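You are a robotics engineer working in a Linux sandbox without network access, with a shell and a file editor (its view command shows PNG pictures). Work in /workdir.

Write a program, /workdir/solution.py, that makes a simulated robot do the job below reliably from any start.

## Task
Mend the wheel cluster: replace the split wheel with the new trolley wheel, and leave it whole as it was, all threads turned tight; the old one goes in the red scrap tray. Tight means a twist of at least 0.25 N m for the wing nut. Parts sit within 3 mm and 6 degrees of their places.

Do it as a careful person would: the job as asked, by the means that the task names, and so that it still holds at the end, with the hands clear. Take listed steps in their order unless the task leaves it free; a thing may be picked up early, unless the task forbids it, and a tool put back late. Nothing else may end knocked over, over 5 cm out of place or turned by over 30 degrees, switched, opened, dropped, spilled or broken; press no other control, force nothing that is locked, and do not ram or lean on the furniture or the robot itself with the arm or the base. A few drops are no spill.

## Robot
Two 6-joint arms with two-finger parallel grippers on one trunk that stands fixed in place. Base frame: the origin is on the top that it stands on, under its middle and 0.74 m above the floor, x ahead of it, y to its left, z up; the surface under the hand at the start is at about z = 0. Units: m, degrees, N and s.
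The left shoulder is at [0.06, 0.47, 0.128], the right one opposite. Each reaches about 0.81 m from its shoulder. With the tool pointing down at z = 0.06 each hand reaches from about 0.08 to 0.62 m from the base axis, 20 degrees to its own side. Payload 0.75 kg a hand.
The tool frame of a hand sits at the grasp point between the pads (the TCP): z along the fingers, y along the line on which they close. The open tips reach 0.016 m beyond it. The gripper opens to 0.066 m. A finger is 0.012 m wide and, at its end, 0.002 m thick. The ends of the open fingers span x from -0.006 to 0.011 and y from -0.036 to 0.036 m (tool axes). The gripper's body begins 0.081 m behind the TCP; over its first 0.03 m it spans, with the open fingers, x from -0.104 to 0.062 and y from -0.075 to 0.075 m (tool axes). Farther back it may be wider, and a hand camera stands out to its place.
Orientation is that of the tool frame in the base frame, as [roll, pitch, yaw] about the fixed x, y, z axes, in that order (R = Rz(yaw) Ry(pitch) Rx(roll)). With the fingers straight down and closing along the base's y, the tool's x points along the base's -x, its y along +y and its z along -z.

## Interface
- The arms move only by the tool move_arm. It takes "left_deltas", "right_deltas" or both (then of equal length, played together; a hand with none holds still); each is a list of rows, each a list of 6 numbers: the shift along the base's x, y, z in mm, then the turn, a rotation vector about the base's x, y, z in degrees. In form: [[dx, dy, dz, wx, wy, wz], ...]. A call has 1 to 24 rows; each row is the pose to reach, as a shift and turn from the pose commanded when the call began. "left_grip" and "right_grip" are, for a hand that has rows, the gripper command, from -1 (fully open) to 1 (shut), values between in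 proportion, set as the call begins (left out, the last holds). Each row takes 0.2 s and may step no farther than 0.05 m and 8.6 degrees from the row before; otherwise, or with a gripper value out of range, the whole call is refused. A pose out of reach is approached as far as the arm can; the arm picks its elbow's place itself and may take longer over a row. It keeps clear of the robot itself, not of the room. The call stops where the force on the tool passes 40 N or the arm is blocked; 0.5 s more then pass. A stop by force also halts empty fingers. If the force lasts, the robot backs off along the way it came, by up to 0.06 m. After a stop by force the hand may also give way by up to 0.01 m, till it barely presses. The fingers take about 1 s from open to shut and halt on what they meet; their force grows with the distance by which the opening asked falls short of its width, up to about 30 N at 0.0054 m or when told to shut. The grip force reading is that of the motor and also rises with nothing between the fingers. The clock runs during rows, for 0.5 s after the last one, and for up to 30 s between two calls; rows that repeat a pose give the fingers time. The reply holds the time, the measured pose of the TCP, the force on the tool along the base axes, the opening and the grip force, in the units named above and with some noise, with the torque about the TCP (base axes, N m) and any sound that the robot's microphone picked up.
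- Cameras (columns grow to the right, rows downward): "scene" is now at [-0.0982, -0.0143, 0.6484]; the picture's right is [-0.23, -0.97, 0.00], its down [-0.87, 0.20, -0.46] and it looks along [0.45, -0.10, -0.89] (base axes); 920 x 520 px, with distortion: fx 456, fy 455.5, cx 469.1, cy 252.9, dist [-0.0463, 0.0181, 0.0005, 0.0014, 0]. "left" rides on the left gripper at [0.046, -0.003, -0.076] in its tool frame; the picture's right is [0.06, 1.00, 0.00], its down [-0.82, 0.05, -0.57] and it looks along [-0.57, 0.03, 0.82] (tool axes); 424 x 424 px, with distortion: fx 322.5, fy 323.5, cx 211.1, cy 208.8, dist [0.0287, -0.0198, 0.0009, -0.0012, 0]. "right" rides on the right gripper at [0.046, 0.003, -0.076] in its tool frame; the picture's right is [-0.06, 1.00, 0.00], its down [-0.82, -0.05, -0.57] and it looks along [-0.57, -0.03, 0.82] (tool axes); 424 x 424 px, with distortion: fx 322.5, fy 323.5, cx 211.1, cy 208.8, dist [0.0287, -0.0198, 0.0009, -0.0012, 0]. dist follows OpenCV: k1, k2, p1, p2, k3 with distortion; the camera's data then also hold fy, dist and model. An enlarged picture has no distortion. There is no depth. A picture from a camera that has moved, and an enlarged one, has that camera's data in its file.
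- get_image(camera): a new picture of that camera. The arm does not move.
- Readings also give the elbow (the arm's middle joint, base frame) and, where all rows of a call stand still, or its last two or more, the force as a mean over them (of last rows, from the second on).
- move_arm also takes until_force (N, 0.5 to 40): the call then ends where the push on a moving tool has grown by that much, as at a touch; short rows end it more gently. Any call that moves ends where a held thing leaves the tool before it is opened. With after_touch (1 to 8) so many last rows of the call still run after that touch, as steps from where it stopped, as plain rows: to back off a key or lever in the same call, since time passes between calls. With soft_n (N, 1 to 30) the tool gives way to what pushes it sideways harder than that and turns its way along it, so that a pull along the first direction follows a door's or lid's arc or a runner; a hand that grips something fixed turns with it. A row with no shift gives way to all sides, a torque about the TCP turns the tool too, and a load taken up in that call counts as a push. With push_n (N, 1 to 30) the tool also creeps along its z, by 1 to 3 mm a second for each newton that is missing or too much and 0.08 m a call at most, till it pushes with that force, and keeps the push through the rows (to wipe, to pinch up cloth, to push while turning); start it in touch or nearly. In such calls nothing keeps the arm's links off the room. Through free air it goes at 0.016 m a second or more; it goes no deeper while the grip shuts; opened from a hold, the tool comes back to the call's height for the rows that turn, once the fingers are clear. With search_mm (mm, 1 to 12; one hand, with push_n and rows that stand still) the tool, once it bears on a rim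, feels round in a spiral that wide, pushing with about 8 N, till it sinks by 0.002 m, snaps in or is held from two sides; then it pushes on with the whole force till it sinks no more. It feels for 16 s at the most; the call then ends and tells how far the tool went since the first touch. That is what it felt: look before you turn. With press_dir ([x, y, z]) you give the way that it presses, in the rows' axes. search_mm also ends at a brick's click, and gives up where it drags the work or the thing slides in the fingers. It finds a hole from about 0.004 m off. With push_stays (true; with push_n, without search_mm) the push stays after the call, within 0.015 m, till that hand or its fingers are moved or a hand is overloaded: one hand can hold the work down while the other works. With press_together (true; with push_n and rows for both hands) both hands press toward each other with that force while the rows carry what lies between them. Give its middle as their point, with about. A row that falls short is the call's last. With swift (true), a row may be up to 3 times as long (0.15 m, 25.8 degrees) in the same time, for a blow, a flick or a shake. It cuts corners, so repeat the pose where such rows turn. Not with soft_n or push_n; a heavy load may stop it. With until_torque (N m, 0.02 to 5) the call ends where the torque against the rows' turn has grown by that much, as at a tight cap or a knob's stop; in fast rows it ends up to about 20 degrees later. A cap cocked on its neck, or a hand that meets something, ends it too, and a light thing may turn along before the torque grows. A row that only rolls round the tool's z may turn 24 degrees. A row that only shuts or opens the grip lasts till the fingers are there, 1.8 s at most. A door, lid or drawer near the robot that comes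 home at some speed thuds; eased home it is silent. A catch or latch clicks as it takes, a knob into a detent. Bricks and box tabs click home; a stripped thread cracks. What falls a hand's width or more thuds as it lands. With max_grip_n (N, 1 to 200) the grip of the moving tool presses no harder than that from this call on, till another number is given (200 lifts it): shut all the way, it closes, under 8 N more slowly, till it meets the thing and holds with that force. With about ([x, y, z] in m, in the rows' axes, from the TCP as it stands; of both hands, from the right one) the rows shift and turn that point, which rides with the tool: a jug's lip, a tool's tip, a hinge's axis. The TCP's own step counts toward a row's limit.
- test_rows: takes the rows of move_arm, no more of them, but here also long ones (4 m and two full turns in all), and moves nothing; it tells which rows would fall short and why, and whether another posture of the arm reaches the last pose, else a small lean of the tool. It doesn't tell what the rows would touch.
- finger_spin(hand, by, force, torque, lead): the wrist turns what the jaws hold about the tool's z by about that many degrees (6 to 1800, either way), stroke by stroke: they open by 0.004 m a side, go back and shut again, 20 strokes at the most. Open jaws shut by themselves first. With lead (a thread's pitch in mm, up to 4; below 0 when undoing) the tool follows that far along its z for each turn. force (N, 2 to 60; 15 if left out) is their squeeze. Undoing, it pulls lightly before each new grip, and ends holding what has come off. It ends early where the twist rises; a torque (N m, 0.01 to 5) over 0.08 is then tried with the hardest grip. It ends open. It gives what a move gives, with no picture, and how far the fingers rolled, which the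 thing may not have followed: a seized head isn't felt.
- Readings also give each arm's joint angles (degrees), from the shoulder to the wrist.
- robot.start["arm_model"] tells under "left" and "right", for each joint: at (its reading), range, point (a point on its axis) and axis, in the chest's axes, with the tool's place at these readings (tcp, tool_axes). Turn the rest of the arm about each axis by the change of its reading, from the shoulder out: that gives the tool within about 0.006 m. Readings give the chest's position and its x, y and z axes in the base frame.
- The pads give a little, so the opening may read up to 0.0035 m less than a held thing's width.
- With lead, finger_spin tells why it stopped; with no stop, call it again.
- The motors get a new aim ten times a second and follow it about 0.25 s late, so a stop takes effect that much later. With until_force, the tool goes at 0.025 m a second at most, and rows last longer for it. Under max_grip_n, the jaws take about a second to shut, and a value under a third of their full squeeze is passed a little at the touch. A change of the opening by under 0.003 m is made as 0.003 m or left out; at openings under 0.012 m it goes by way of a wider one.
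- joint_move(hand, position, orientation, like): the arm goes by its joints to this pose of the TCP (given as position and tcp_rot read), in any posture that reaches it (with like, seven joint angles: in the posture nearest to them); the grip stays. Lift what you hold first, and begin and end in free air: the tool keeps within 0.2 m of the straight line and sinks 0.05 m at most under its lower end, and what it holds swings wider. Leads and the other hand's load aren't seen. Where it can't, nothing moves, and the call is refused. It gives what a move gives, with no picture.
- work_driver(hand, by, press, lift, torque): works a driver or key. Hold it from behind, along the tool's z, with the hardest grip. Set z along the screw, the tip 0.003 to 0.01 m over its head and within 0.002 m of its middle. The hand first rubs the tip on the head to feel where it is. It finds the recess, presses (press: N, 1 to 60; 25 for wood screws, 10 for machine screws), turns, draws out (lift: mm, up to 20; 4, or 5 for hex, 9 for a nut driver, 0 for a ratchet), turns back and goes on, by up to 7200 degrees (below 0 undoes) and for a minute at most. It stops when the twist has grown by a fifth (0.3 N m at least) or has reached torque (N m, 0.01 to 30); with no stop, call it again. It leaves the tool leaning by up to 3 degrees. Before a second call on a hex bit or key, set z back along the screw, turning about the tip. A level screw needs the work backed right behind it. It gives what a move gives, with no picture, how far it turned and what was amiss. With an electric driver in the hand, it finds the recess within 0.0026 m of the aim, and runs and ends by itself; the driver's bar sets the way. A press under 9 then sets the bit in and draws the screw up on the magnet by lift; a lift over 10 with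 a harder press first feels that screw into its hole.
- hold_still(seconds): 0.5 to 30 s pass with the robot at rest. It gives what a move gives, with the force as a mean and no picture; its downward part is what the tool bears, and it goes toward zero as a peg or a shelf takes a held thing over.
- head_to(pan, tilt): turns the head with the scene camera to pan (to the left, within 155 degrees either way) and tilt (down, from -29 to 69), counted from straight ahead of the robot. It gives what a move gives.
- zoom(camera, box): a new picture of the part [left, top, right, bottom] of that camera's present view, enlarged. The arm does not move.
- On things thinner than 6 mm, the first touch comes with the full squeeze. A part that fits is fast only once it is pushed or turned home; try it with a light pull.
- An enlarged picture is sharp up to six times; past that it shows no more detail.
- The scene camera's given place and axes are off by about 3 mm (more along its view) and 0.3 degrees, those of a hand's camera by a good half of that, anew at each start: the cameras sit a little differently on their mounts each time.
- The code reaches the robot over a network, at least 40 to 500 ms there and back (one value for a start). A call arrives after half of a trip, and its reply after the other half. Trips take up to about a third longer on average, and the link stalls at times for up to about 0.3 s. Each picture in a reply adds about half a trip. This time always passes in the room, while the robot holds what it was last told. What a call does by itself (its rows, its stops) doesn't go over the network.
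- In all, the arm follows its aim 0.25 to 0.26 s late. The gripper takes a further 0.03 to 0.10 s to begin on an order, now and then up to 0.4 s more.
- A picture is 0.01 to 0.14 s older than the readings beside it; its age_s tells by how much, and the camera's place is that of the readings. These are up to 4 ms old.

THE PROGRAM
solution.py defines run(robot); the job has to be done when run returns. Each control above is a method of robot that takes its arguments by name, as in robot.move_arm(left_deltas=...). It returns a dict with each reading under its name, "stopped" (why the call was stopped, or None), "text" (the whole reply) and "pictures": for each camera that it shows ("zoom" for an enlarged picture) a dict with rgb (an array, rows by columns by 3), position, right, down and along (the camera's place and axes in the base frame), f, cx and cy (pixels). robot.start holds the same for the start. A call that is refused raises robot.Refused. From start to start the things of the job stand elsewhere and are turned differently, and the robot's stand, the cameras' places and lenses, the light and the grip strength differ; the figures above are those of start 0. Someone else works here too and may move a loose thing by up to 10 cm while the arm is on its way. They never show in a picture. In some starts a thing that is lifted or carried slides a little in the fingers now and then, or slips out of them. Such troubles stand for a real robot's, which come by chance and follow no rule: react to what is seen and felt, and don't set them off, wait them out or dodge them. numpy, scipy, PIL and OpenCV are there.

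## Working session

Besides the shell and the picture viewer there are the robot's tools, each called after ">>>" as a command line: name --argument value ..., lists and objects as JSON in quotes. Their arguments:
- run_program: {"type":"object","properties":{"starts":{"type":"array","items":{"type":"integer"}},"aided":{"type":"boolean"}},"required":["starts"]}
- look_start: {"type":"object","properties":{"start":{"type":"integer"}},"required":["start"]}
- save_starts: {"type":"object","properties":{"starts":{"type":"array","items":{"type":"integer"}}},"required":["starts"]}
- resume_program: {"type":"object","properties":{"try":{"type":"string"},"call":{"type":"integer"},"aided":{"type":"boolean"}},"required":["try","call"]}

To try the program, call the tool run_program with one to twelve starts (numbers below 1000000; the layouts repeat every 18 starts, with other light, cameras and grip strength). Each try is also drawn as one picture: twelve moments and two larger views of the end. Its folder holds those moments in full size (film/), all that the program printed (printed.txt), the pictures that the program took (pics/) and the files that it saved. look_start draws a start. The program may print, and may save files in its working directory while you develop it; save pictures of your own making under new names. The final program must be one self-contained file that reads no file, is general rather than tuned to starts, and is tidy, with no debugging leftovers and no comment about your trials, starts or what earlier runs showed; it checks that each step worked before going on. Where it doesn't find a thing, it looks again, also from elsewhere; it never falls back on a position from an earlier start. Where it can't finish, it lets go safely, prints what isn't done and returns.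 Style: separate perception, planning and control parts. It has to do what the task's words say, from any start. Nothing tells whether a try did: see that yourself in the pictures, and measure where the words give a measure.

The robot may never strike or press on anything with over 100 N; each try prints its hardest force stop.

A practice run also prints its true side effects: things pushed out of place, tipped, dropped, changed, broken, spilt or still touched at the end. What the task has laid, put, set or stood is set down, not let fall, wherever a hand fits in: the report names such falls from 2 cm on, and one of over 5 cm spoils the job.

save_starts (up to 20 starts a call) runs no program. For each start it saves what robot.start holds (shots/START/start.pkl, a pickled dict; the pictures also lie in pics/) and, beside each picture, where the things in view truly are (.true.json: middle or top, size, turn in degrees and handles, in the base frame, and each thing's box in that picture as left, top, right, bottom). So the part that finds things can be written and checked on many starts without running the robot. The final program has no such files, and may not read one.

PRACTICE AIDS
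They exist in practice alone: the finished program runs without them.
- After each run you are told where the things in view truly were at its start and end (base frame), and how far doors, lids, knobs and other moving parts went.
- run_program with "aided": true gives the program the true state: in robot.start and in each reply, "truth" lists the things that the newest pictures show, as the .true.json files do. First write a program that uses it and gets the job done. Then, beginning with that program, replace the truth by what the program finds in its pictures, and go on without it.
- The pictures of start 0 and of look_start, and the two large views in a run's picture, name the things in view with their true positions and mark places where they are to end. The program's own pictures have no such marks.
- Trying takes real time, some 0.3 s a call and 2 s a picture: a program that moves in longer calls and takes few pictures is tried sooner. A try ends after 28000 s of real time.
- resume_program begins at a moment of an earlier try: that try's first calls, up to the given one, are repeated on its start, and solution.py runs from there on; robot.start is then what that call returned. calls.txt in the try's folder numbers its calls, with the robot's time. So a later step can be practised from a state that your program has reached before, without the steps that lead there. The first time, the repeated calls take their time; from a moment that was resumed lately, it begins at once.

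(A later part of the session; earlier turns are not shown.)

```bash
cd /workdir; cat src/c_perception.py src/d_arm_model.py dev/tail.py tools/build.py
```

```text
# ====================================================================== perception

View = namedtuple("View", "picture front behind")     # with the solids before and behind the subject
Edges = namedtuple("Edges", "points normals cues")
Fit = namedtuple("Fit", "pose covariance support count")


class Picture:
    """An undistorted picture with the maps that edges are sought in."""

    def __init__(self, data):
        self.focal = np.array([data["f"], data.get("fy", data["f"])], float)
        self.centre = np.array([data["cx"], data["cy"]], float)
        rgb = np.asarray(data["rgb"], np.float32)
        self.height, self.width = rgb.shape[:2]
        if data.get("dist") is not None:
            lens = np.array([[self.focal[0], 0, self.centre[0]],
                             [0, self.focal[1], self.centre[1]], [0, 0, 1]])
            maps = cv2.initUndistortRectifyMap(lens, np.array(data["dist"], float), None, lens,
                                               (self.width, self.height), cv2.CV_32FC1)
            rgb = cv2.remap(rgb, *maps, cv2.INTER_LINEAR, borderMode=cv2.BORDER_REPLICATE)
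        axes = Rotation.from_matrix(np.column_stack([data["right"], data["down"], data["along"]]))
        self.pose = frame(axes.as_matrix(), data["position"])
        self.rgb = cv2.GaussianBlur(rgb, (0, 0), 0.6)
        total = self.rgb.sum(2) + 25
        self.tones = np.dstack([(self.rgb[..., 0] - self.rgb[..., 2]) / total, 0.2 * np.log(total)])

    def pixels(self, points):
        """Where points that are given in the camera's frame lie in the picture."""
        return points[..., :2] / np.maximum(points[..., 2:], 1e-3) * self.focal + self.centre

    def project(self, points):
        return self.pixels(carry(inv(self.pose), points))

    def holds(self, pixels, margin=3):
        return ((pixels > margin) & (pixels < [self.width - 1 - margin, self.height - 1 - margin])).all(-1)

    def ray(self, pixel):
        return self.pose[:3, :3] @ np.r_[(np.asarray(pixel) - self.centre) / self.focal, 1]

    def scale_at(self, point):
        """Pixels per metre."""
        return self.focal[0] / norm(point - self.pose[:3, 3])

    def colours(self, known):
        """log(red/green), log(green/blue) and log brightness, each against the bare table's."""
        spots = self.project(np.array(list(itertools.product(
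            np.arange(0.05, 0.36, 0.01), np.arange(-0.34, 0.35, 0.01), [0]))))
        spots = tuple(spots[self.holds(spots)].astype(int).T[::-1])
        bare = self.rgb[spots][draw(self, known)[0][spots] < 0]
        white = np.median(bare if len(bare) > 20 else self.rgb.reshape(-1, 3), axis=0)
        red, green, blue = np.log((self.rgb + 4) / (white + 4)).transpose(2, 0, 1)
        return np.dstack([red - green, green - blue, (red + green + blue) / 3])


def sample(image, pixels):
    pixels = np.asarray(pixels, np.float32)
    return cv2.remap(image, pixels[..., 0], pixels[..., 1], cv2.INTER_LINEAR,
                     borderMode=cv2.BORDER_REPLICATE)


def disc(radius):
    return cv2.getStructuringElement(cv2.MORPH_ELLIPSE, (2 * round(radius) + 1,) * 2)


def draw(picture, solids):
    """A map of which solid shows in each pixel (-1: none), and the solids' outlines."""
    labels = np.full((picture.height, picture.width), -1, np.int16)
    to_camera, outlines = inv(picture.pose), {}
    for index in reversed(range(len(solids))):
        seen = carry(to_camera, solids[index].points)
        ahead = seen[:, 2] > 0.012
        if ahead.sum() < 3:
            continue
        pixels = picture.pixels(seen[ahead])
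        hull = cv2.convexHull(pixels.astype(np.float32), returnPoints=False).ravel()
        cv2.fillConvexPoly(labels, np.round(pixels[hull] * 16).astype(np.int32), index, shift=4)
        outlines[index] = solids[index].points[ahead][hull], pixels[hull]
    return labels, outlines


def visible_edges(view, shape, pose, spacing=4.0):
    """Points along the outlines of the shape that should show, in the shape's own frame."""
    picture, solids = view.picture, backdrop(view.front) + moved(shape, pose) + backdrop(view.behind)
    labels, outlines = draw(picture, solids)
    tones = np.array([part.tone for part in solids] + [TONES["table"]])
    found = [(np.zeros((0, 3)), np.zeros((0, 2)), np.zeros((0, 2)))]
    for index, (outline, pixels) in outlines.items():
        if not solids[index].traced:
            continue
        sides = np.roll(pixels, -1, 0) - pixels
        lengths = np.clip(norm(sides, axis=1), 1e-6, 400)
        ends = np.cumsum(lengths)
        count = int(np.clip(ends[-1] / spacing, 12, 400))
        along = (np.arange(count) + 0.5) * ends[-1] / count
        side = np.searchsorted(ends, along)
        share = 1 - (ends[side] - along) / lengths[side]
        points = outline[side] + share[:, None] * (np.roll(outline, -1, 0) - outline)[side]
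        spots = picture.project(points)
        normals = sides[side][:, ::-1] * [1, -1]
        normals /= norm(normals, axis=1, keepdims=True) + 1e-9
        keep = picture.holds(spots, 4)
        points, spots, normals = points[keep], spots[keep], normals[keep]
        inner, outer, clear = (labels[tuple(np.round(spots + d * normals).astype(int).T[::-1])]
                               for d in (-1.2, 1.7, 3.4))
        cues = tones[index] - tones[outer]
        keep = ((inner == index) & ((outer > index) | (outer < 0)) & ((clear > index) | (clear < 0))
                & (norm(cues, axis=1) > 0.075))
        found.append((points[keep], normals[keep], cues[keep]))
    points, normals, cues = (np.vstack(column) for column in zip(*found))
    return Edges(carry(inv(pose), points), normals, cues)


def edge_strength(step, cues):
    """How much of the expected step in tone there is, from -1 to 1."""
    size = norm(cues, axis=-1)
    return np.clip((step * cues).sum(-1) / size / (0.05 + 0.2 * size), -1, 1)


def find_edges(picture, edges, pose, reach):
    """Each point's nearest edge of the expected kind along its normal, and whether it has one."""
    spots = picture.project(carry(pose, edges.points))

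    def profile(image, offsets):
        return sample(image, spots[:, None] + offsets[..., None] * edges.normals[:, None])

    offsets = np.arange(-reach - 1.5, reach + 1.6, 0.5)
    tones = profile(picture.tones, offsets[None])
    steps, offsets = tones[:, :-6] - tones[:, 6:], offsets[3:-3]
    size = norm(edges.cues, axis=1)[:, None]
    score = np.minimum((steps * edges.cues[:, None]).sum(-1) / size, 1.2 * size)
    best = np.argmax(score * np.exp(-0.5 * (offsets / reach) ** 2), axis=1)
    good = edge_strength(steps[np.arange(len(best)), best], edges.cues) > 0.35
    fine = np.arange(-2, 2.1, 0.5)
    colours = profile(picture.rgb, offsets[best][:, None] + fine)
    ramp = (colours * (colours[:, :1] - colours[:, -1:])).sum(2)
    weights = np.maximum(-np.diff(ramp), 0) ** 2
    shift = offsets[best] + weights @ (fine[:-1] + 0.25) / (weights.sum(1) + 1e-9)
    return spots + shift[:, None] * edges.normals, good


def edge_errors(picture, edges, targets, pose):
    """The pixels from each point to its edge, and how a change of the pose moves the point."""
    to_camera = inv(picture.pose) @ pose
    seen = carry(to_camera, edges.points)
    pull = edges.normals * picture.focal / seen[:, 2:]
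    pull = np.c_[pull, -(pull * seen[:, :2]).sum(1) / seen[:, 2]] @ to_camera[:3, :3]
    return ((targets - picture.pixels(seen)) * edges.normals).sum(1), np.c_[pull, np.cross(edges.points, pull)]


def refine(views, shape, pose, prior, sigma, first_reach=7):
    """Fit a shape's pose to the edges in the views. sigma is the prior's spread in its own axes."""
    for reach in [*np.geomspace(first_reach, 2, round(3 * np.log(first_reach / 2)) + 1), 2]:
        sets = [(view.picture, visible_edges(view, shape, pose)) for view in views]
        sets = [(picture, edges, *find_edges(picture, edges, pose, reach))
                for picture, edges in sets if len(edges.points) >= 12]
        if not sets:
            return Fit(pose, np.diag(sigma ** 2), 0.0, 0)
        good = np.concatenate([entry[3] for entry in sets])
        for _ in range(4):
            errors, slopes = map(np.concatenate, zip(*(edge_errors(*entry[:3], pose) for entry in sets)))
            weights = good / (1 + (errors / (0.3 * reach)) ** 2) / (0.45 * reach) ** 2
            covariance = inv(slopes.T @ (slopes * weights[:, None]) + np.diag(sigma ** -2.0))
            off_prior = gap(inv(prior) @ pose, np.eye(4))
            pose = pose @ nudge(covariance @ (slopes.T @ (weights * errors) - off_prior / sigma ** 2))
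    matched = good & (np.abs(errors) < 1.2)
    return Fit(pose, covariance, matched.mean(), int(matched.sum()))


def rough_poses(view, shape, guesses, reach):
    """Slide each guess over the picture by up to reach; return (match, guess), the best first."""
    picture = view.picture
    span = reach * picture.scale_at(guesses[0][:3, 3])
    stride = max(2.0, span / 20)
    blurred = cv2.GaussianBlur(picture.tones, (0, 0), 0.7 * stride)
    slope = np.stack(np.gradient(blurred, axis=(1, 0)), axis=2) * -2.5 * stride
    ticks = np.arange(-np.ceil(span / stride), np.ceil(span / stride) + 1) * stride
    shifts = np.stack(np.meshgrid(ticks, ticks), -1).reshape(-1, 2)
    matches = []
    for guess in guesses:
        edges = visible_edges(view, shape, guess)
        edges = Edges(*(column[::1 + len(column) // 160] for column in edges))
        if len(edges.points) < 12:
            continue
        points = carry(guess, edges.points)
        spots = np.round(picture.project(points)[None] + shifts[:, None]).astype(int)
        inside = picture.holds(spots, 0)
        spots[~inside] = 0
        steps = (slope[spots[..., 1], spots[..., 0]] * edges.normals[..., None]).sum(2)
        scores = (edge_strength(steps, edges.cues) * inside).mean(1)
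        depth = np.median(carry(inv(picture.pose), points)[:, 2])
        for _ in range(2):
            best = shifts[np.argmax(scores)]
            shift = picture.pose[:3, :2] @ (best / picture.focal) * depth
            matches.append((scores.max(), frame(origin=shift) @ guess, guess))
            scores[norm(shifts - best, axis=1) < 4 * stride] = -1
    return [match[1:] for match in sorted(matches, key=lambda match: -match[0])]


def merit(fit):
    return fit.count * fit.support ** 2


def locate(views, shape, guesses, sigma, reach, tries=3, first_reach=7):
    """Search for a shape within reach of each of the guessed poses; return the best fit."""
    fits = [Fit(guesses[0], np.diag(sigma ** 2), 0.0, 0)]
    for view in views:
        for start, guess in rough_poses(view, shape, guesses, reach)[:tries]:
            fits.append(refine(views, shape, start, guess, sigma, first_reach))
    return max(fits, key=merit)


def attitudes(kind):
    """The ways in which a kind of thing may lie, as frames about its middle."""
    step = 30 if kind.radius < 0.05 else 15
    spins = range(0, kind.period, step) if kind.period else [0]
    ways = [level(yaw=spin) for spin in spins]
    for angle in kind.leans[1:]:
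        if kind is NUT:
            spins = (-20, 0, 20) if angle == 90 else (0,)
        ways += [level(yaw=side) @ pitched(angle) @ level(yaw=spin)
                 for side in range(0, 360, 60 if kind is PLATE else 30) for spin in spins]
    return [way @ level(z=-kind.middle) for way in ways]


def identify(views, kind, point, reach):
    """Fit a thing that lies in any way with its middle near a point."""
    guesses = [frame(origin=point) @ way for way in attitudes(kind)]
    loose = len(kind.leans) > 1
    sigma = spread(reach / MM / 2, 20) if loose else spread((30, 30, 4), (0.3, 0.3, 15))
    first_reach = max(7, 0.16 * kind.radius * views[0].picture.scale_at(point))
    return locate(views, kind.shape, guesses, sigma, reach, 10 if loose else 4, first_reach)


def colour_patches(picture, kind, known):
    """The middles of patches in a kind's colour that no known solid accounts for, largest first."""
    alike = [i for i, part in enumerate(known) if part.tone in {own.tone for own in kind.shape}]
    explained = cv2.dilate(np.isin(draw(picture, known)[0], alike).astype(np.uint8), disc(3))
    mask = cv2.inRange(picture.colours(known), *kind.colour) * (explained == 0)
    _, _, stats, middles = cv2.connectedComponentsWithStats(cv2.morphologyEx(mask, cv2.MORPH_CLOSE, disc(2)))
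    areas = stats[1:, cv2.CC_STAT_AREA]
    return [middles[1 + i] for i in np.argsort(-areas) if areas[i] >= 5]


def darkest_wheel(picture, cluster):
    """The stud that carries the split wheel, whose tyre is far darker than the good ones."""
    angles = np.radians(np.r_[np.arange(-130, 131, 10)])
    ring = np.c_[0.025 * np.cos(angles), 0.025 * np.sin(angles), np.full(len(angles), 0.0595)]
    rings = [picture.project(carry(cluster @ stud_frame(index), ring)) for index in range(3)]
    return int(np.argmin(np.median(sample(picture.tones, rings)[..., 1], axis=1)))


# ======================================================================= arm model

class Chain:
    """The nominal kinematics of an arm: the poses that its readings and commands speak of.

    The arms are mirror images; joints are counted here so that they turn alike in both.
    """

    def __init__(self, start, hand):
        model = start["arm_model"][hand]
        self.used = [i for i, (low, high) in enumerate(model["range"]) if low < high]
        self.senses = np.array([1, 1, 1, 1, 1, 1] if hand == "left" else [-1, 1, 1, -1, 1, -1])
        chest = frame(np.transpose(start["chest axes"]), start["chest position"])
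        self.rest = self.counted(model["at"])
        self.limits = np.sort(np.array(model["range"])[self.used] * self.senses[:, None])
        self.points = carry(chest, np.array(model["point"])[self.used])
        axes = np.array(model["axis"])[self.used] @ chest[:3, :3].T * self.senses[:, None]
        self.axes = axes / norm(axes, axis=1, keepdims=True)
        tool_axes = Rotation.from_matrix(np.transpose(model["tool_axes"])).as_matrix()
        self.tool = chest @ frame(tool_axes, model["tcp"])
        self.shoulder = self.points[1]
        upper, fore = self.points[2] - self.points[1], self.points[4] - self.points[2]
        self.straight_elbow = self.rest[2] - np.degrees(np.arccos(upper @ fore / norm(upper) / norm(fore)))

    def counted(self, readings):
        return np.array(readings)[self.used] * self.senses

    def links(self, joints):
        """The tool's pose, and a point on each joint's axis and its direction."""
        pose, points, axes = np.eye(4), [], []
        for point, axis, turn in zip(self.points, self.axes, np.radians(joints - self.rest)):
            points.append(carry(pose, point))
            axes.append(pose[:3, :3] @ axis)
            rotation = rotation_by(axis * turn)
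            pose = pose @ frame(rotation, point - rotation @ point)
        return pose @ self.tool, np.array(points), np.array(axes)

    def pose(self, joints):
        return self.links(joints)[0]

    def jacobian(self, joints):
        pose, points, axes = self.links(joints)
        return np.vstack([np.cross(axes, pose[:3, 3] - points).T, axes.T])

    def levers(self, joints):
        """How far the weight of the arm hangs out from the shoulder and from the elbow."""
        _, points, _ = self.links(joints)
        upper, fore = points[2] - points[1], points[4] - points[2]
        outward = (upper + fore)[:2] / norm((upper + fore)[:2])
        return np.array([1.7 * upper[:2] @ outward + fore[:2] @ outward, fore[:2] @ outward])

    def solve(self, goal, joints, forward=None):
        """The joints near the given ones that put the tool at goal, or as near as it gets."""
        joints = np.array(joints, float)
        for _ in range(25):
            error = gap(goal, (forward or self.pose)(joints))
            if norm(error) < 2e-5:
                break
            jacobian = self.jacobian(joints)
            step = np.degrees(np.linalg.solve(jacobian.T @ jacobian + 1e-5 * np.eye(6), jacobian.T @ error))
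            joints += step / max(1, np.abs(step[:5]).max() / 20)
            joints[2] = max(joints[2], self.straight_elbow + 5)
        return joints


class Calibration:
    """Where the tool and its camera truly are for given joint readings.

    The unknowns are six joint offsets, the flex of shoulder and elbow, the place of the arm's
    foot and the camera's place on its mount. They are fitted to views of the cluster, whose
    frame thereby becomes the world's, and to views of the fingers. What error remains is taken
    up by `correction`, which the latest view of the cluster sets.
    """

    SIGMA = np.r_[np.radians([3, 3, 3, 4, 4, 3, 1.5, 1.5]), spread(8, 0.2), spread(2, 0.3)]

    def __init__(self, chain, mount):
        self.chain, self.given_mount = chain, mount
        self.values = np.zeros(len(self.SIGMA))
        self.views, self.finger_views = [], []
        self.correction = np.eye(4)

    def tool(self, joints):
        return self.correction @ self._tool(joints, self.values)

    @property
    def mount(self):
        return self._mount(self.values)

    def _tool(self, joints, values):
        offsets = values[:6].copy()
        offsets[1:3] += values[6:8] * self.chain.levers(joints)
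        return nudge(values[8:14]) @ self.chain.pose(joints + np.degrees(offsets))

    def _mount(self, values):
        return nudge(values[14:]) @ self.given_mount

    def add_view(self, joints, seen, covariance, cluster):
        """seen: the cluster's pose in the camera's frame."""
        floor = np.diag(spread(0.2, 0.06) ** 2)
        self.views.append((joints, seen, np.linalg.cholesky(inv(covariance + floor)).T, cluster))
        self._solve()

    def add_fingers(self, seen, covariance):
        """seen: the tool's pose in the camera's frame."""
        floor = np.diag(spread(0.3, 0.4) ** 2)
        self.finger_views.append((seen, np.linalg.cholesky(inv(covariance + floor)).T))
        self._solve()

    def _solve(self):
        def misfit(scaled):
            values = scaled * self.SIGMA
            rows = [scaled]
            for joints, seen, weight, cluster in self.views:
                camera = self._tool(joints, values) @ self._mount(values)
                rows.append(weight @ gap(inv(camera @ seen) @ cluster, np.eye(4)))
            for seen, weight in self.finger_views:
                rows.append(weight @ gap(self._mount(values) @ seen, np.eye(4)))
            return np.concatenate(rows)

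        result = least_squares(misfit, self.values / self.SIGMA, max_nfev=4)
        self.values = result.x * self.SIGMA
# ---------------- development logging
import sys, os, pickle, time, traceback, glob
sys.path.insert(0,'/workdir/dev')
from dbg import overlay, bgr
np.set_printoptions(precision=1,suppress=True,linewidth=200)
RESUME=None; HOOK=None
class D: n=0; t=0; truth=[]; f=None; depth=0; job=None; log=[]; lastfit=None
def dbg(*a): print('%4d %6.1f'%(D.n,D.t),' '*D.depth,*a,file=D.f,flush=True)
class Rec:
    def __init__(s,r): s.r=r; s.Refused=r.Refused; s.start=r.start
    def __getattr__(s,n):
        def f(**k):
            try: o=getattr(s.r,n)(**k)
            except s.Refused as e: dbg('REFUSED',n,e); raise
            D.n+=1; D.t=o.get('time',D.t); D.truth=o.get('truth',D.truth)
            D.log.append((D.n,n,k,{a:b for a,b in o.items() if a!='pictures'}))
            extra=[l for l in o['text'].split('\n') if l and not l.startswith(('left','right','chest','head','time','taken'))] if n in('move_arm','joint_move') else []
            if o.get('stopped') or extra: dbg('STOP' if o.get('stopped') else 'TEXT',n,o.get('stopped'),'' if extra==[o.get('stopped')] else extra)
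            return o
        return f
def pz(p): return 'None' if p is None else '(%.1f %.1f %.1f h%.1f l%.1f)'%(*(p[:3,3]*1000),heading(p),min(lean(p),180-lean(p)))
def tru(th):
    if th.pose is None: return ''
    nm={id(NUT):'wing nut',id(PLATE):'star plate',id(WHEEL):'trolley wheel',id(SPLIT_WHEEL):'split wheel',id(TRAY):'scrap tray'}[id(th.kind)]
    c=carry(th.pose,{'wing nut':(0,0,.01),'star plate':(-.015,0,.0105),'scrap tray':(0,0,.015)}.get(nm,(0,0,.014)))
    cl=[t for t in D.truth if t['name']==nm]
    if not cl: return ''
    fix=getattr(D,'fix',np.eye(4)); t=min(cl,key=lambda t:norm(carry(fix,t['centre'])-c))
    return 'truth-est %s yaw %s tilt %s'%((carry(fix,t['centre'])-c)*1000,t['yaw'],t['tilt'])
def hook(cls,name,after=None,enter=True):
    fn=getattr(cls,name)
    def w(self,*a,**k):
        ds=' '.join(x.hand if isinstance(x,Arm) else x.name if isinstance(x,Thing) else pz(x) if isinstance(x,np.ndarray) and x.shape==(4,4) else pz(x.pose) if isinstance(x,Place) else '%.1f'%x if isinstance(x,(int,float)) else '' for x in a)
        if enter: dbg(name,ds)
        D.depth+=enter
        try: r=fn(self,*a,**k)
        except Trouble as e:
            if not getattr(e,'told',0): dbg('!!',name,ds,type(e).__name__,e); e.told=1
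            raise
        finally: D.depth-=enter
        if after: dbg('' if enter else name+' '+ds,'->',after(self,r,*a))
        return r
    setattr(cls,name,w)
_locate,_refine=locate,refine
def save_ov(tag,views,shape,fit):
    im=[overlay(globals(),v,shape,fit.pose,sc=1.5 if v.picture.width<500 else 1) for v in views]
    cv2.imwrite('ov/%04d_%s.jpg'%(D.n,tag),np.hstack(im),[1,88])
def locate(views,shape,*a,**k):
    D.inloc=1; f=_locate(views,shape,*a,**k); D.inloc=0; D.k=getattr(D,'k',0)+1
    dbg('locate %.2f %d'%(f.support,f.count),pz(f.pose)); save_ov('loc%d'%D.k,views,shape,f); return f
def refine(views,shape,pose,*a,**k):
    f=_refine(views,shape,pose,*a,**k)
    if not getattr(D,'inloc',0) and len(shape)>15: g=gap(f.pose,pose); dbg('cluster %.2f %d'%(f.support,f.count),g[:3]*1000,np.degrees(g[3:]).round(2).tolist()); save_ov('clu',views,shape,f)
    return f
def _fc(s,r):
    sp=[t for t in D.truth if t['name']=='star plate']
    if sp:
        C=level(*sp[0]['centre'][:2],0,sp[0]['yaw']+90)@level(.015); C[:2,3]=np.round(C[:2,3]/.005)*.005; D.fix=s.world.cluster@inv(C)
    return pz(s.world.cluster),r
hook(Eyes,'find_cluster',_fc); hook(Eyes,'find',lambda s,r,t:pz(t.pose)+tru(t)); hook(Eyes,'examine')
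hook(Eyes,'track',lambda s,r,a,t:pz(t.pose)+tru(t),False)
hook(Eyes,'track_held',lambda s,r,a:'hold '+pz(s.hands.held.hold)+' '+pz(s.hands.held.thing.pose)+tru(s.hands.held.thing),False)
hook(Hands,'travel',lambda s,r,a,*x:pz(a.tool),False); hook(Hands,'shut',lambda s,r,g:'%.1f'%(s.out.opening*1000),False)
hook(Arm,'settle',lambda s,r,g,*x:'%s'%(gap(g,s.tool)[:3]*1000),False); hook(Arm,'slide',lambda s,r,g,*x:'%s %s F %s'%(r,gap(g,s.tool)[:3]*1000,s.reading('contact_force')),False); hook(Arm,'back_off',lambda s,r:pz(s.tool),False)
for _n in 'pick put unscrew screw_down'.split(): hook(Job,_n)
hook(Job,'turn',lambda s,r,a,n,x:'%s j6 %.1f M %.2f open %.1f z %.1f F %s %s'%(r,a.joints[5],a.twist,a.opening*1000,a.tool[2,3]*1000,a.reading('contact_force'),tru(n)),False)
def state(job):
    return dict(things=[{k:v for k,v in vars(t).items() if k!='kind'} for t in job.world.things],cluster=job.world.cluster,clutter=job.world.clutter,axle=job.axle,hc=job.eyes.head_correction,fix=getattr(D,'fix',np.eye(4)),
        out=job.hands.out and job.hands.out.hand,split=getattr(job.world,'split_stud',0),
        held=job.hands.held and (job.hands.held.thing.name,job.hands.held.hold,tuple(job.hands.held.grip),job.hands.held.width),
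        arms=[dict(own={k:getattr(a,k) for k in('aim','adrift','bias','friction')},cal={k:v for k,v in vars(a.calibration).items() if k!='chain'}) for a in job.hands.arms])
def restore(job,s):
    for t,d in zip(job.world.things,s['things']): vars(t).update(d)
    job.world.set_cluster(s['cluster'],s['split']); job.world.clutter=s['clutter']; job.axle=s['axle']; job.eyes.head_correction=s['hc']; D.fix=s['fix']
    for a,d in zip(job.hands.arms,s['arms']):
        vars(a).update(d['own']); vars(a.calibration).update(d['cal'])
        if a.hand==s['out']: job.hands.out=a
    by={t.name:t for t in job.world.things}
    if s['held']: job.hands.held=Held(by[s['held'][0]],s['held'][1],Grip(*s['held'][2]),s['held'][3])
_run=run; _steps=Job.steps; _init=Job.__init__
def _steps2(job):
    D.job=job; st=_steps(job)
    def wrapped(i,what,action):
        def f():
            if i: pickle.dump(dict(state(job),step=i,start=D.start),open('state/%d.pkl'%D.n,'wb'))
            dbg('==',what); return action()
        return f
    st=[(w,t,wrapped(i,w,a)) for i,(w,t,a) in enumerate(st)]
    if RESUME: restore(job,D.state); job.eyes.link.readings=D.now; st=st[D.state['step']:]
    return HOOK(job,st) if HOOK else st
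Job.steps=_steps2
def run(robot):
    os.makedirs('ov',exist_ok=True); os.makedirs('state',exist_ok=True); D.f=open('dbg.txt','w'); rb=Rec(robot); t0=time.time()
    if RESUME:
        D.state=pickle.load(open('/workdir/runs/%s/state/%d.pkl'%RESUME,'rb')); D.now=robot.start; rb.start=D.state['start']; D.n=RESUME[1]
    D.start=rb.start
    try: _run(rb)
    except Exception: traceback.print_exc(file=D.f); raise
    finally: dbg('END real %.0f cpu %.0f'%(time.time()-t0,time.process_time())); pickle.dump(D.log,open('log.pkl','wb'))
import glob,sys
src=''.join(open(f).read() for f in sorted(glob.glob('/workdir/src/*.py')))
if len(sys.argv)>1 and sys.argv[1]=='final': out=src
else: out=src+'\n\n'+open('/workdir/dev/tail.py').read()+''.join('\n'+open(f'/workdir/dev/{a}.py').read() if not '=' in a else '\n'+a+'\n' for a in sys.argv[1:])
compile(out,'s','exec'); open('/workdir/solution.py','w').write(out); print(len(src.split('\n')),'lines')
```

```bash
cd /workdir; python3 tools/build.py
```

```text
1834 lines
```

>>> run_program --starts '[4,6,1,8,10,16]' --aided true

```text
start 4: the program ran to its end; ended at 1711 s after 791 calls; force stops 1, the hardest at 40 N; side effects: none; picture: runs/020_start4/film.png
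truly, at the start (base frame, m): trolley wheel middle [0.27, 0.013, 0.047], turned -90.0 degrees; trolley wheel middle [0.27, 0.117, 0.047], turned -90.0 degrees; trolley wheel middle [0.105, 0.011, 0.014], turned 21.0 degrees; star plate middle [0.225, 0.065, 0.073], turned -90.0 degrees; wing nut middle [0.27, 0.013, 0.075], turned -90.0 degrees; wing nut middle [0.27, 0.117, 0.075], turned -90.0 degrees; wing nut middle [0.18, 0.065, 0.075], turned -90.0 degrees; split wheel middle [0.18, 0.065, 0.047], turned -90.0 degrees; red scrap tray top [0.3, -0.268, 0.004], turned -113.0 degrees; wheel cluster leaflet middle [0.465, 0.1, 0.133], turned -76.0 degrees; scrap tray middle [0.3, -0.268, 0.015], turned -113.0 degrees
truly, at the end (base frame, m): trolley wheel middle [0.27, 0.013, 0.047], turned -90.0 degrees; trolley wheel middle [0.27, 0.117, 0.047], turned -90.0 degrees; trolley wheel middle [0.18, 0.064, 0.047], turned 36.0 degrees; star plate middle [0.225, 0.064, 0.072], turned -90.0 degrees; wing nut middle [0.27, 0.013, 0.075], turned 94.0 degrees; wing nut middle [0.27, 0.117, 0.075], turned -103.0 degrees; wing nut middle [0.18, 0.065, 0.075], turned -115.0 degrees; split wheel middle [0.303, -0.267, 0.018], turned -120.0 degrees; red scrap tray top [0.301, -0.267, 0.004], turned -113.0 degrees; scrap tray middle [0.301, -0.267, 0.015], turned -113.0 degrees
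Done: find the parts.
Done: take off wing nut 1.
Done: take off wing nut 2.
Done: take off wing nut 3.
Done: take off the star plate.
Done: put the split wheel in the scrap tray.
Done: fit the new wheel.
  star plate: the left hand stays 3 mm off its goal
Done: put the star plate back.
Done: tighten wing nut 1.
Done: tighten wing nut 2.
  wing nut 3: it is not where it was
  wing nut 3: stopped in row 7 (left hand): the force on the tool passed its limit at 40 N (the readings are from after the stop); the commanded pose is now the measured one
Done: tighten wing nut 3.

start 6: the program ran to its end; ended at 1484 s after 769 calls; force stops 0; side effects: none; picture: runs/020_start6/film.png
truly, at the start (base frame, m): trolley wheel middle [0.27, 0.013, 0.047], turned -90.0 degrees; trolley wheel middle [0.27, 0.117, 0.047], turned -90.0 degrees; trolley wheel middle [0.185, -0.141, 0.014], turned 123.0 degrees; star plate middle [0.225, 0.065, 0.073], turned -90.0 degrees; wing nut middle [0.27, 0.013, 0.075], turned -90.0 degrees; wing nut middle [0.27, 0.117, 0.075], turned -90.0 degrees; wing nut middle [0.18, 0.065, 0.075], turned -90.0 degrees; split wheel middle [0.18, 0.065, 0.047], turned -90.0 degrees; red scrap tray top [0.304, -0.303, 0.004], turned -90.0 degrees; scrap tray middle [0.304, -0.303, 0.015], turned -90.0 degrees; wheel cluster leaflet middle [0.561, 0.029, 0.133], turned -89.0 degrees
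truly, at the end (base frame, m): trolley wheel middle [0.27, 0.013, 0.047], turned -90.0 degrees; trolley wheel middle [0.27, 0.117, 0.047], turned -90.0 degrees; trolley wheel middle [0.18, 0.065, 0.047], turned 124.0 degrees; star plate middle [0.226, 0.065, 0.072], turned -90.0 degrees; wing nut middle [0.27, 0.013, 0.075], turned -105.0 degrees; wing nut middle [0.27, 0.117, 0.075], turned -106.0 degrees; wing nut middle [0.18, 0.065, 0.075], turned -73.0 degrees; split wheel middle [0.308, -0.305, 0.018], turned -135.0 degrees; red scrap tray top [0.304, -0.303, 0.004], turned -90.0 degrees; scrap tray middle [0.304, -0.303, 0.015], turned -90.0 degrees
Done: find the parts.
Done: take off wing nut 1.
Done: take off wing nut 2.
Done: take off wing nut 3.
Done: take off the star plate.
Done: put the split wheel in the scrap tray.
Done: fit the new wheel.
Done: put the star plate back.
  wing nut 1: it is not where it was
Done: tighten wing nut 1.
Done: tighten wing nut 2.
Done: tighten wing nut 3.

start 1: the program ran to its end; ended at 1545 s after 766 calls; force stops 0; side effects: none; picture: runs/020_start1/film.png
truly, at the start (base frame, m): trolley wheel middle [0.27, 0.013, 0.047], turned -90.0 degrees; trolley wheel middle [0.27, 0.117, 0.047], turned -90.0 degrees; trolley wheel middle [0.144, -0.064, 0.014], turned 43.0 degrees; star plate middle [0.225, 0.065, 0.073], turned -90.0 degrees; wing nut middle [0.27, 0.013, 0.075], turned -90.0 degrees; wing nut middle [0.27, 0.117, 0.075], turned -90.0 degrees; wing nut middle [0.18, 0.065, 0.075], turned -90.0 degrees; split wheel middle [0.18, 0.065, 0.047], turned -90.0 degrees; red scrap tray top [0.118, -0.275, 0.004], turned -56.0 degrees; wheel cluster leaflet middle [0.532, 0.138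, 0.133], turned -84.0 degrees; scrap tray middle [0.118, -0.275, 0.015], turned -56.0 degrees
truly, at the end (base frame, m): trolley wheel middle [0.27, 0.013, 0.047], turned -90.0 degrees; trolley wheel middle [0.27, 0.117, 0.047], turned -90.0 degrees; trolley wheel middle [0.18, 0.064, 0.047], turned 43.0 degrees; star plate middle [0.225, 0.065, 0.072], turned -90.0 degrees; wing nut middle [0.27, 0.013, 0.075], turned 65.0 degrees; wing nut middle [0.27, 0.117, 0.075], turned 78.0 degrees; wing nut middle [0.18, 0.065, 0.075], turned -104.0 degrees; split wheel middle [0.122, -0.278, 0.018], turned -90.0 degrees; red scrap tray top [0.119, -0.273, 0.004], turned -56.0 degrees; scrap tray middle [0.119, -0.273, 0.015], turned -56.0 degrees
Done: find the parts.
Done: take off wing nut 1.
Done: take off wing nut 2.
Done: take off wing nut 3.
Done: take off the star plate.
Done: put the split wheel in the scrap tray.
Done: fit the new wheel.
Done: put the star plate back.
Done: tighten wing nut 1.
Done: tighten wing nut 2.
  wing nut 3: it is not where it was
Done: tighten wing nut 3.

start 8: the program ran to its end; ended at 1495 s after 781 calls; force stops 0; side effects: none; picture: runs/020_start8/film.png
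truly, at the start (base frame, m): trolley wheel middle [0.27, 0.013, 0.047], turned -90.0 degrees; trolley wheel middle [0.27, 0.117, 0.047], turned -90.0 degrees; trolley wheel middle [0.12, 0.086, 0.014], turned -116.0 degrees; star plate middle [0.225, 0.065, 0.073], turned -90.0 degrees; wing nut middle [0.27, 0.013, 0.075], turned -90.0 degrees; wing nut middle [0.27, 0.117, 0.075], turned -90.0 degrees; wing nut middle [0.18, 0.065, 0.075], turned -90.0 degrees; split wheel middle [0.18, 0.065, 0.047], turned -90.0 degrees; red scrap tray top [0.112, -0.21, 0.004], turned -66.0 degrees; wheel cluster leaflet middle [0.493, 0.083, 0.133], turned -107.0 degrees; scrap tray middle [0.112, -0.21, 0.015], turned -66.0 degrees
truly, at the end (base frame, m): trolley wheel middle [0.27, 0.013, 0.047], turned -90.0 degrees; trolley wheel middle [0.27, 0.117, 0.047], turned -90.0 degrees; trolley wheel middle [0.18, 0.065, 0.047], turned -102.0 degrees; star plate middle [0.248, 0.052, 0.072], turned 30.0 degrees; wing nut middle [0.27, 0.013, 0.075], turned 93.0 degrees; wing nut middle [0.27, 0.117, 0.075], turned 62.0 degrees; wing nut middle [0.18, 0.065, 0.075], turned -110.0 degrees; split wheel middle [0.113, -0.213, 0.018], turned -90.0 degrees; red scrap tray top [0.113, -0.207, 0.004], turned -66.0 degrees; scrap tray middle [0.113, -0.207, 0.015], turned -66.0 degrees
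Done: find the parts.
Done: take off wing nut 1.
Done: take off wing nut 2.
  wing nut 3: the left hand stays 3 mm off its goal
Done: take off wing nut 3.
Done: take off the star plate.
Done: put the split wheel in the scrap tray.
Done: fit the new wheel.
  star plate: stopped in row 6 (left hand): the held thing left the tool; the commanded pose is now the measured one
Done: put the star plate back.
Done: tighten wing nut 1.
Done: tighten wing nut 2.
Done: tighten wing nut 3.

start 10: the program ran to its end; ended at 1654 s after 741 calls; force stops 1, the hardest at 53 N; side effects: none; picture: runs/020_start10/film.png
truly, at the start (base frame, m): trolley wheel middle [0.27, 0.013, 0.047], turned -90.0 degrees; trolley wheel middle [0.27, 0.117, 0.047], turned -90.0 degrees; trolley wheel middle [0.062, 0.105, 0.014], turned 7.0 degrees; star plate middle [0.225, 0.065, 0.073], turned -90.0 degrees; wing nut middle [0.27, 0.013, 0.075], turned -90.0 degrees; wing nut middle [0.27, 0.117, 0.075], turned -90.0 degrees; wing nut middle [0.18, 0.065, 0.075], turned -90.0 degrees; split wheel middle [0.18, 0.065, 0.047], turned -90.0 degrees; red scrap tray top [0.177, -0.153, 0.004], turned -77.0 degrees; wheel cluster leaflet middle [0.459, 0.019, 0.133], turned -89.0 degrees; scrap tray middle [0.177, -0.153, 0.015], turned -77.0 degrees
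truly, at the end (base frame, m): trolley wheel middle [0.27, 0.013, 0.047], turned -90.0 degrees; trolley wheel middle [0.27, 0.117, 0.047], turned -90.0 degrees; trolley wheel middle [0.18, 0.065, 0.047], turned 17.0 degrees; star plate middle [0.225, 0.065, 0.072], turned -90.0 degrees; wing nut middle [0.27, 0.013, 0.075], turned -101.0 degrees; wing nut middle [0.27, 0.117, 0.075], turned -119.0 degrees; wing nut middle [0.18, 0.065, 0.075], turned -122.0 degrees; split wheel middle [0.179, -0.155, 0.018], turned -90.0 degrees; red scrap tray top [0.178, -0.152, 0.004], turned -77.0 degrees; scrap tray middle [0.178, -0.152, 0.015], turned -77.0 degrees
Done: find the parts.
Done: take off wing nut 1.
Done: take off wing nut 2.
Done: take off wing nut 3.
Done: take off the star plate.
Done: put the split wheel in the scrap tray.
Done: fit the new wheel.
Done: put the star plate back.
Done: tighten wing nut 1.
  wing nut 2: the fingers shut to 0 mm
Done: tighten wing nut 2.
Done: tighten wing nut 3.

start 16: the program ran to its end; ended at 1459 s after 685 calls; force stops 0; side effects: none; picture: runs/020_start16/film.png
truly, at the start (base frame, m): trolley wheel middle [0.27, 0.013, 0.047], turned -90.0 degrees; trolley wheel middle [0.27, 0.117, 0.047], turned -90.0 degrees; trolley wheel middle [0.112, 0.185, 0.014], turned 148.0 degrees; star plate middle [0.225, 0.065, 0.073], turned -90.0 degrees; wing nut middle [0.27, 0.013, 0.075], turned -90.0 degrees; wing nut middle [0.27, 0.117, 0.075], turned -90.0 degrees; wing nut middle [0.18, 0.065, 0.075], turned -90.0 degrees; split wheel middle [0.18, 0.065, 0.047], turned -90.0 degrees; red scrap tray top [0.129, -0.184, 0.004], turned -98.0 degrees; wheel cluster leaflet middle [0.505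, 0.093, 0.133], turned -107.0 degrees; scrap tray middle [0.129, -0.184, 0.015], turned -98.0 degrees
truly, at the end (base frame, m): trolley wheel middle [0.27, 0.013, 0.047], turned -90.0 degrees; trolley wheel middle [0.27, 0.117, 0.047], turned -90.0 degrees; trolley wheel middle [0.18, 0.066, 0.047], turned 163.0 degrees; star plate middle [0.225, 0.066, 0.072], turned -90.0 degrees; wing nut middle [0.27, 0.013, 0.075], turned -46.0 degrees; wing nut middle [0.27, 0.117, 0.075], turned -29.0 degrees; wing nut middle [0.18, 0.065, 0.075], turned -101.0 degrees; split wheel middle [0.13, -0.181, 0.018], turned -90.0 degrees; red scrap tray top [0.131, -0.177, 0.004], turned -98.0 degrees; scrap tray middle [0.131, -0.177, 0.015], turned -98.0 degrees
Done: find the parts.
Done: take off wing nut 1.
Done: take off wing nut 2.
Done: take off wing nut 3.
Done: take off the star plate.
Done: put the split wheel in the scrap tray.
Done: fit the new wheel.
Done: put the star plate back.
Done: tighten wing nut 1.
Done: tighten wing nut 2.
Done: tighten wing nut 3.
```

```bash
cd /workdir; for s in 4 6 1 8 10 16; do echo == $s; grep -n -E '!!|STOP|REFUSED|END' runs/020_start$s/dbg.txt | cut -c1-220; done
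```

```text
== 4
304: 369  862.5   !! settle (201.4 283.5 23.8 h-105.7 l0.0) Trouble the left hand stays 3 mm off its goal
532: 628 1382.2   !! track left wing nut 3 Lost it is not where it was
564: 665 1466.8   STOP move_arm stopped in row 7 (left hand): the force on the tool passed its limit at 40 N (the readings are from after the stop); the commanded pose is now the measured one ['stops so far: 1, the harde
565: 665 1466.8   !! slide (272.2 15.7 91.2 h25.9 l2.2)  0.0 Trouble stopped in row 7 (left hand): the force on the tool passed its limit at 40 N (the readings are from after the stop); the commanded pose is now the meas
789: 791 1710.8  END real 1310 cpu 101
== 6
357: 401  828.5   !! track left wing nut 1 Lost it is not where it was
675: 769 1483.6  END real 1214 cpu 128
== 1
558: 646 1308.1   !! track left wing nut 3 Lost it is not where it was
668: 766 1545.2  END real 1210 cpu 121
== 8
157: 195  401.5   !! settle (267.5 12.5 85.0 h179.9 l0.0) Trouble the left hand stays 3 mm off its goal
317: 378  789.9  STOP move_arm stopped in row 6 (left hand): the held thing left the tool; the commanded pose is now the measured one 
318: 378  789.9  !! travel left (239.0 66.8 86.0 h-120.1 l0.8) Trouble stopped in row 6 (left hand): the held thing left the tool; the commanded pose is now the measured one
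665: 781 1494.9  END real 1227 cpu 125
== 10
510: 593 1356.2   STOP move_arm stopped in row 13 (left hand): the force on the tool passed its limit at 53 N (the readings are from after the stop); the commanded pose is now the measured one ['stops so far: 1, the hard
513: 595 1359.6   !! shut  Trouble the fingers shut to 0 mm
770: 741 1653.5  END real 1271 cpu 106
== 16
611: 685 1459.3  END real 1117 cpu 104
```

```bash
cd /workdir; sed -n '524,590p' runs/020_start4/dbg.txt | cut -c1-200
```

```text
 625 1376.0   travel left (274.0 121.0 83.6 h163.5 l0.2) 0.1 -> (274.2 121.1 116.1 h163.4 l0.0)
 626 1376.0   cluster 0.90 292 [-0.1  0.3  0.8] [0.02, 0.12, 0.07]
 626 1376.0   locate 0.99 66 (274.0 120.8 63.8 h-13.1 l0.2)
 626 1376.0   track left wing nut 2 -> (273.5 120.9 65.4 h-13.1 l0.0)truth-est [ 0.3 -0.5 -0.4] yaw -103.0 tilt 0
 626 1376.0  == tighten wing nut 3
 626 1376.0  pick left wing nut 3
 627 1382.2   travel left (81.9 212.1 17.8 h-164.1 l0.0) 0.1 -> (82.1 212.3 61.6 h-163.9 l0.3)
 628 1382.2   locate 0.00 0 (79.9 211.5 -2.2 h-74.1 l0.0)
 628 1382.2   !! track left wing nut 3 Lost it is not where it was
 628 1382.2  find wing nut 3
 630 1390.2   travel left (270.0 460.0 290.0 h180.0 l0.0) -> (272.9 460.0 289.5 h-180.0 l0.5)
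 633 1391.6   locate 0.99 76 (86.6 134.5 -2.8 h11.3 l0.2)
 633 1391.6   examine wing nut 3
 635 1403.0    travel left (42.3 134.5 79.2 h180.0 l0.0) -> (41.8 134.5 79.4 h179.9 l0.2)
 637 1408.1    travel left (86.7 178.9 79.2 h90.0 l0.0) -> (86.8 178.5 80.1 h89.9 l0.1)
 639 1413.1    travel left (131.1 134.5 79.2 h0.0 l0.0) -> (131.1 135.4 79.7 h-0.1 l0.1)
 640 1413.1    locate 0.98 131 (87.6 134.5 -2.3 h11.2 l0.3)
 640 1413.1    locate 0.98 131 (87.6 134.5 -2.3 h11.2 l0.3)
 640 1413.1   -> (87.6 134.5 -2.3 h11.2 l0.0)truth-est [-0.8 -0.3  2.3] yaw -79.0 tilt 0
 640 1413.1  == tighten wing nut 3
 640 1413.1  pick left wing nut 3
 641 1422.5   travel left (85.7 134.1 17.7 h11.2 l0.0) 0.1 -> (84.0 134.5 63.9 h11.3 l0.5)
 642 1422.5   locate 0.97 59 (87.9 134.6 -3.1 h11.2 l0.7)
 642 1422.5   track left wing nut 3 -> (87.9 134.6 -3.1 h11.2 l0.0)truth-est [-1.  -0.3  3.1] yaw -79.0 tilt 0
 644 1427.4   settle (85.9 134.2 41.9 h11.2 l0.0) 0.0 -> [ 0.  -0.9  0.6]
 650 1438.2   settle (85.9 134.2 16.9 h11.2 l0.0) -> [-0.  -0.5 -0.3]
 651 1439.7   shut  -> 34.5
 652 1442.8   slide (85.9 134.3 29.1 h11.3 l0.1)  -> True [0.3 0.5 0.6] F [ 0.  -2.3 -2.5]
 653 1442.8  locate 1.00 70 (87.8 133.5 10.3 h11.2 l1.8)
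 653 1442.8  track_held left -> hold (2.1 0.7 18.2 h0.1 l1.7) (87.8 133.5 10.3 h11.2 l1.8)truth-est [-0.8  0.5  2.7] yaw -79.0 tilt 2
 654 1448.6  travel left (272.2 15.8 91.3 h26.3 l1.7) -> (270.3 16.0 110.5 h25.9 l1.7)
 655 1448.6  cluster 0.88 276 [ 1.4  0.1 -0.8] [0.2, -0.22, 0.07]
 655 1448.6  locate 0.97 69 (270.9 16.7 93.0 h25.9 l0.7)
 655 1448.6  track_held left -> hold (2.1 0.7 18.3 h-0.1 l2.0) (270.9 16.7 93.0 h25.9 l0.7)truth-est [ 0.  -0.5  1. ] yaw -64.0 tilt 1
 655 1448.6  put left (274.0 16.4 73.0 h-59.9 l0.0) (272.3 15.8 91.3 h25.8 l2.0)
 657 1453.4   settle (272.3 15.8 98.3 h25.8 l2.0) 0.0 -> [-0.1  0.4  0.3]
 658 1453.4   cluster 0.92 270 [-0.1  0.   0.1] [-0.04, 0.07, -0.13]
 658 1453.4   locate 0.97 67 (274.2 15.9 79.7 h25.9 l0.3)
 658 1453.4   track_held left -> hold (2.1 0.8 18.2 h-0.1 l2.2) (274.2 15.9 79.7 h25.9 l0.3)truth-est [ 0.7 -0.6  1.3] yaw -64.0 tilt 1
 664 1464.3   settle (272.2 15.7 98.2 h25.9 l2.2) 0.0 -> [-0.4  0.6 -1.2]
 665 1466.8   STOP move_arm stopped in row 7 (left hand): the force on the tool passed its limit at 40 N (the readings are from after the stop); the commanded pose is now the measured one ['stops so f
 665 1466.8   !! slide (272.2 15.7 91.2 h25.9 l2.2)  0.0 Trouble stopped in row 7 (left hand): the force on the tool passed its limit at 40 N (the readings are from after the stop); the commanded pose
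 665 1466.8  == tighten wing nut 3
 666 1466.8  cluster 0.93 278 [0.2 0.  0.2] [0.03, 0.03, -0.04]
 666 1466.8  locate 0.94 65 (273.8 16.4 71.6 h26.2 l1.0)
 666 1466.8  track_held left -> hold (2.2 1.1 18.2 h-0.4 l3.4) (273.8 16.4 71.6 h26.2 l1.0)truth-est [ 0.3 -0.1  1.4] yaw -64.0 tilt 0
 667 1469.3  TEXT move_arm None ['stops so far: 1, the hardest at 40 N']
 668 1470.4  TEXT joint_move None ['stops so far: 1, the hardest at 40 N']
 668 1470.4  back_off  -> (270.7 17.8 105.0 h25.9 l3.9)
 669 1472.4  TEXT move_arm None ['stops so far: 1, the hardest at 40 N']
 669 1472.4  travel left (272.3 15.7 91.3 h25.9 l3.4) -> (272.2 13.6 108.5 h25.8 l3.1)
 670 1472.4  cluster 0.90 275 [-0.1 -0.2 -0.2] [-0.07, -0.02, 0.07]
 670 1472.4  locate 0.99 68 (274.0 14.3 90.2 h26.1 l0.6)
 670 1472.4  track_held left -> hold (2.2 1.1 18.4 h-0.5 l3.8) (274.0 14.3 90.2 h26.1 l0.6)truth-est [0.1 0.1 0.8] yaw -64.0 tilt 1
 670 1472.4  put left (274.0 16.4 73.0 h-59.9 l0.0) (272.4 15.7 91.5 h25.8 l3.8)
 671 1475.1   TEXT move_arm None ['stops so far: 1, the hardest at 40 N']
 672 1476.8   TEXT move_arm None ['stops so far: 1, the hardest at 40 N']
 673 1478.8   TEXT move_arm None ['stops so far: 1, the hardest at 40 N']
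 674 1480.4   TEXT move_arm None ['stops so far: 1, the hardest at 40 N']
 675 1482.1   TEXT move_arm None ['stops so far: 1, the hardest at 40 N']
 675 1482.1   settle (272.4 15.7 98.5 h25.8 l3.8) 0.0 -> [ 0.3 -0.6  0.5]
 676 1482.1   cluster 0.91 274 [-0.   0.3  0. ] [0.06, -0.03, 0.0]
 676 1482.1   locate 0.97 68 (273.7 17.0 79.6 h26.1 l0.3)
 676 1482.1   track_held left -> hold (2.2 1.1 18.3 h-0.4 l3.7) (273.7 17.0 79.6 h26.1 l0.3)truth-est [ 0.2 -0.5  1.4] yaw -64.0 tilt 1
 677 1484.5   TEXT move_arm None ['stops so far: 1, the hardest at 40 N']
 678 1486.2   TEXT move_arm None ['stops so far: 1, the hardest at 40 N']
 679 1487.9   TEXT move_arm None ['stops so far: 1, the hardest at 40 N']
```

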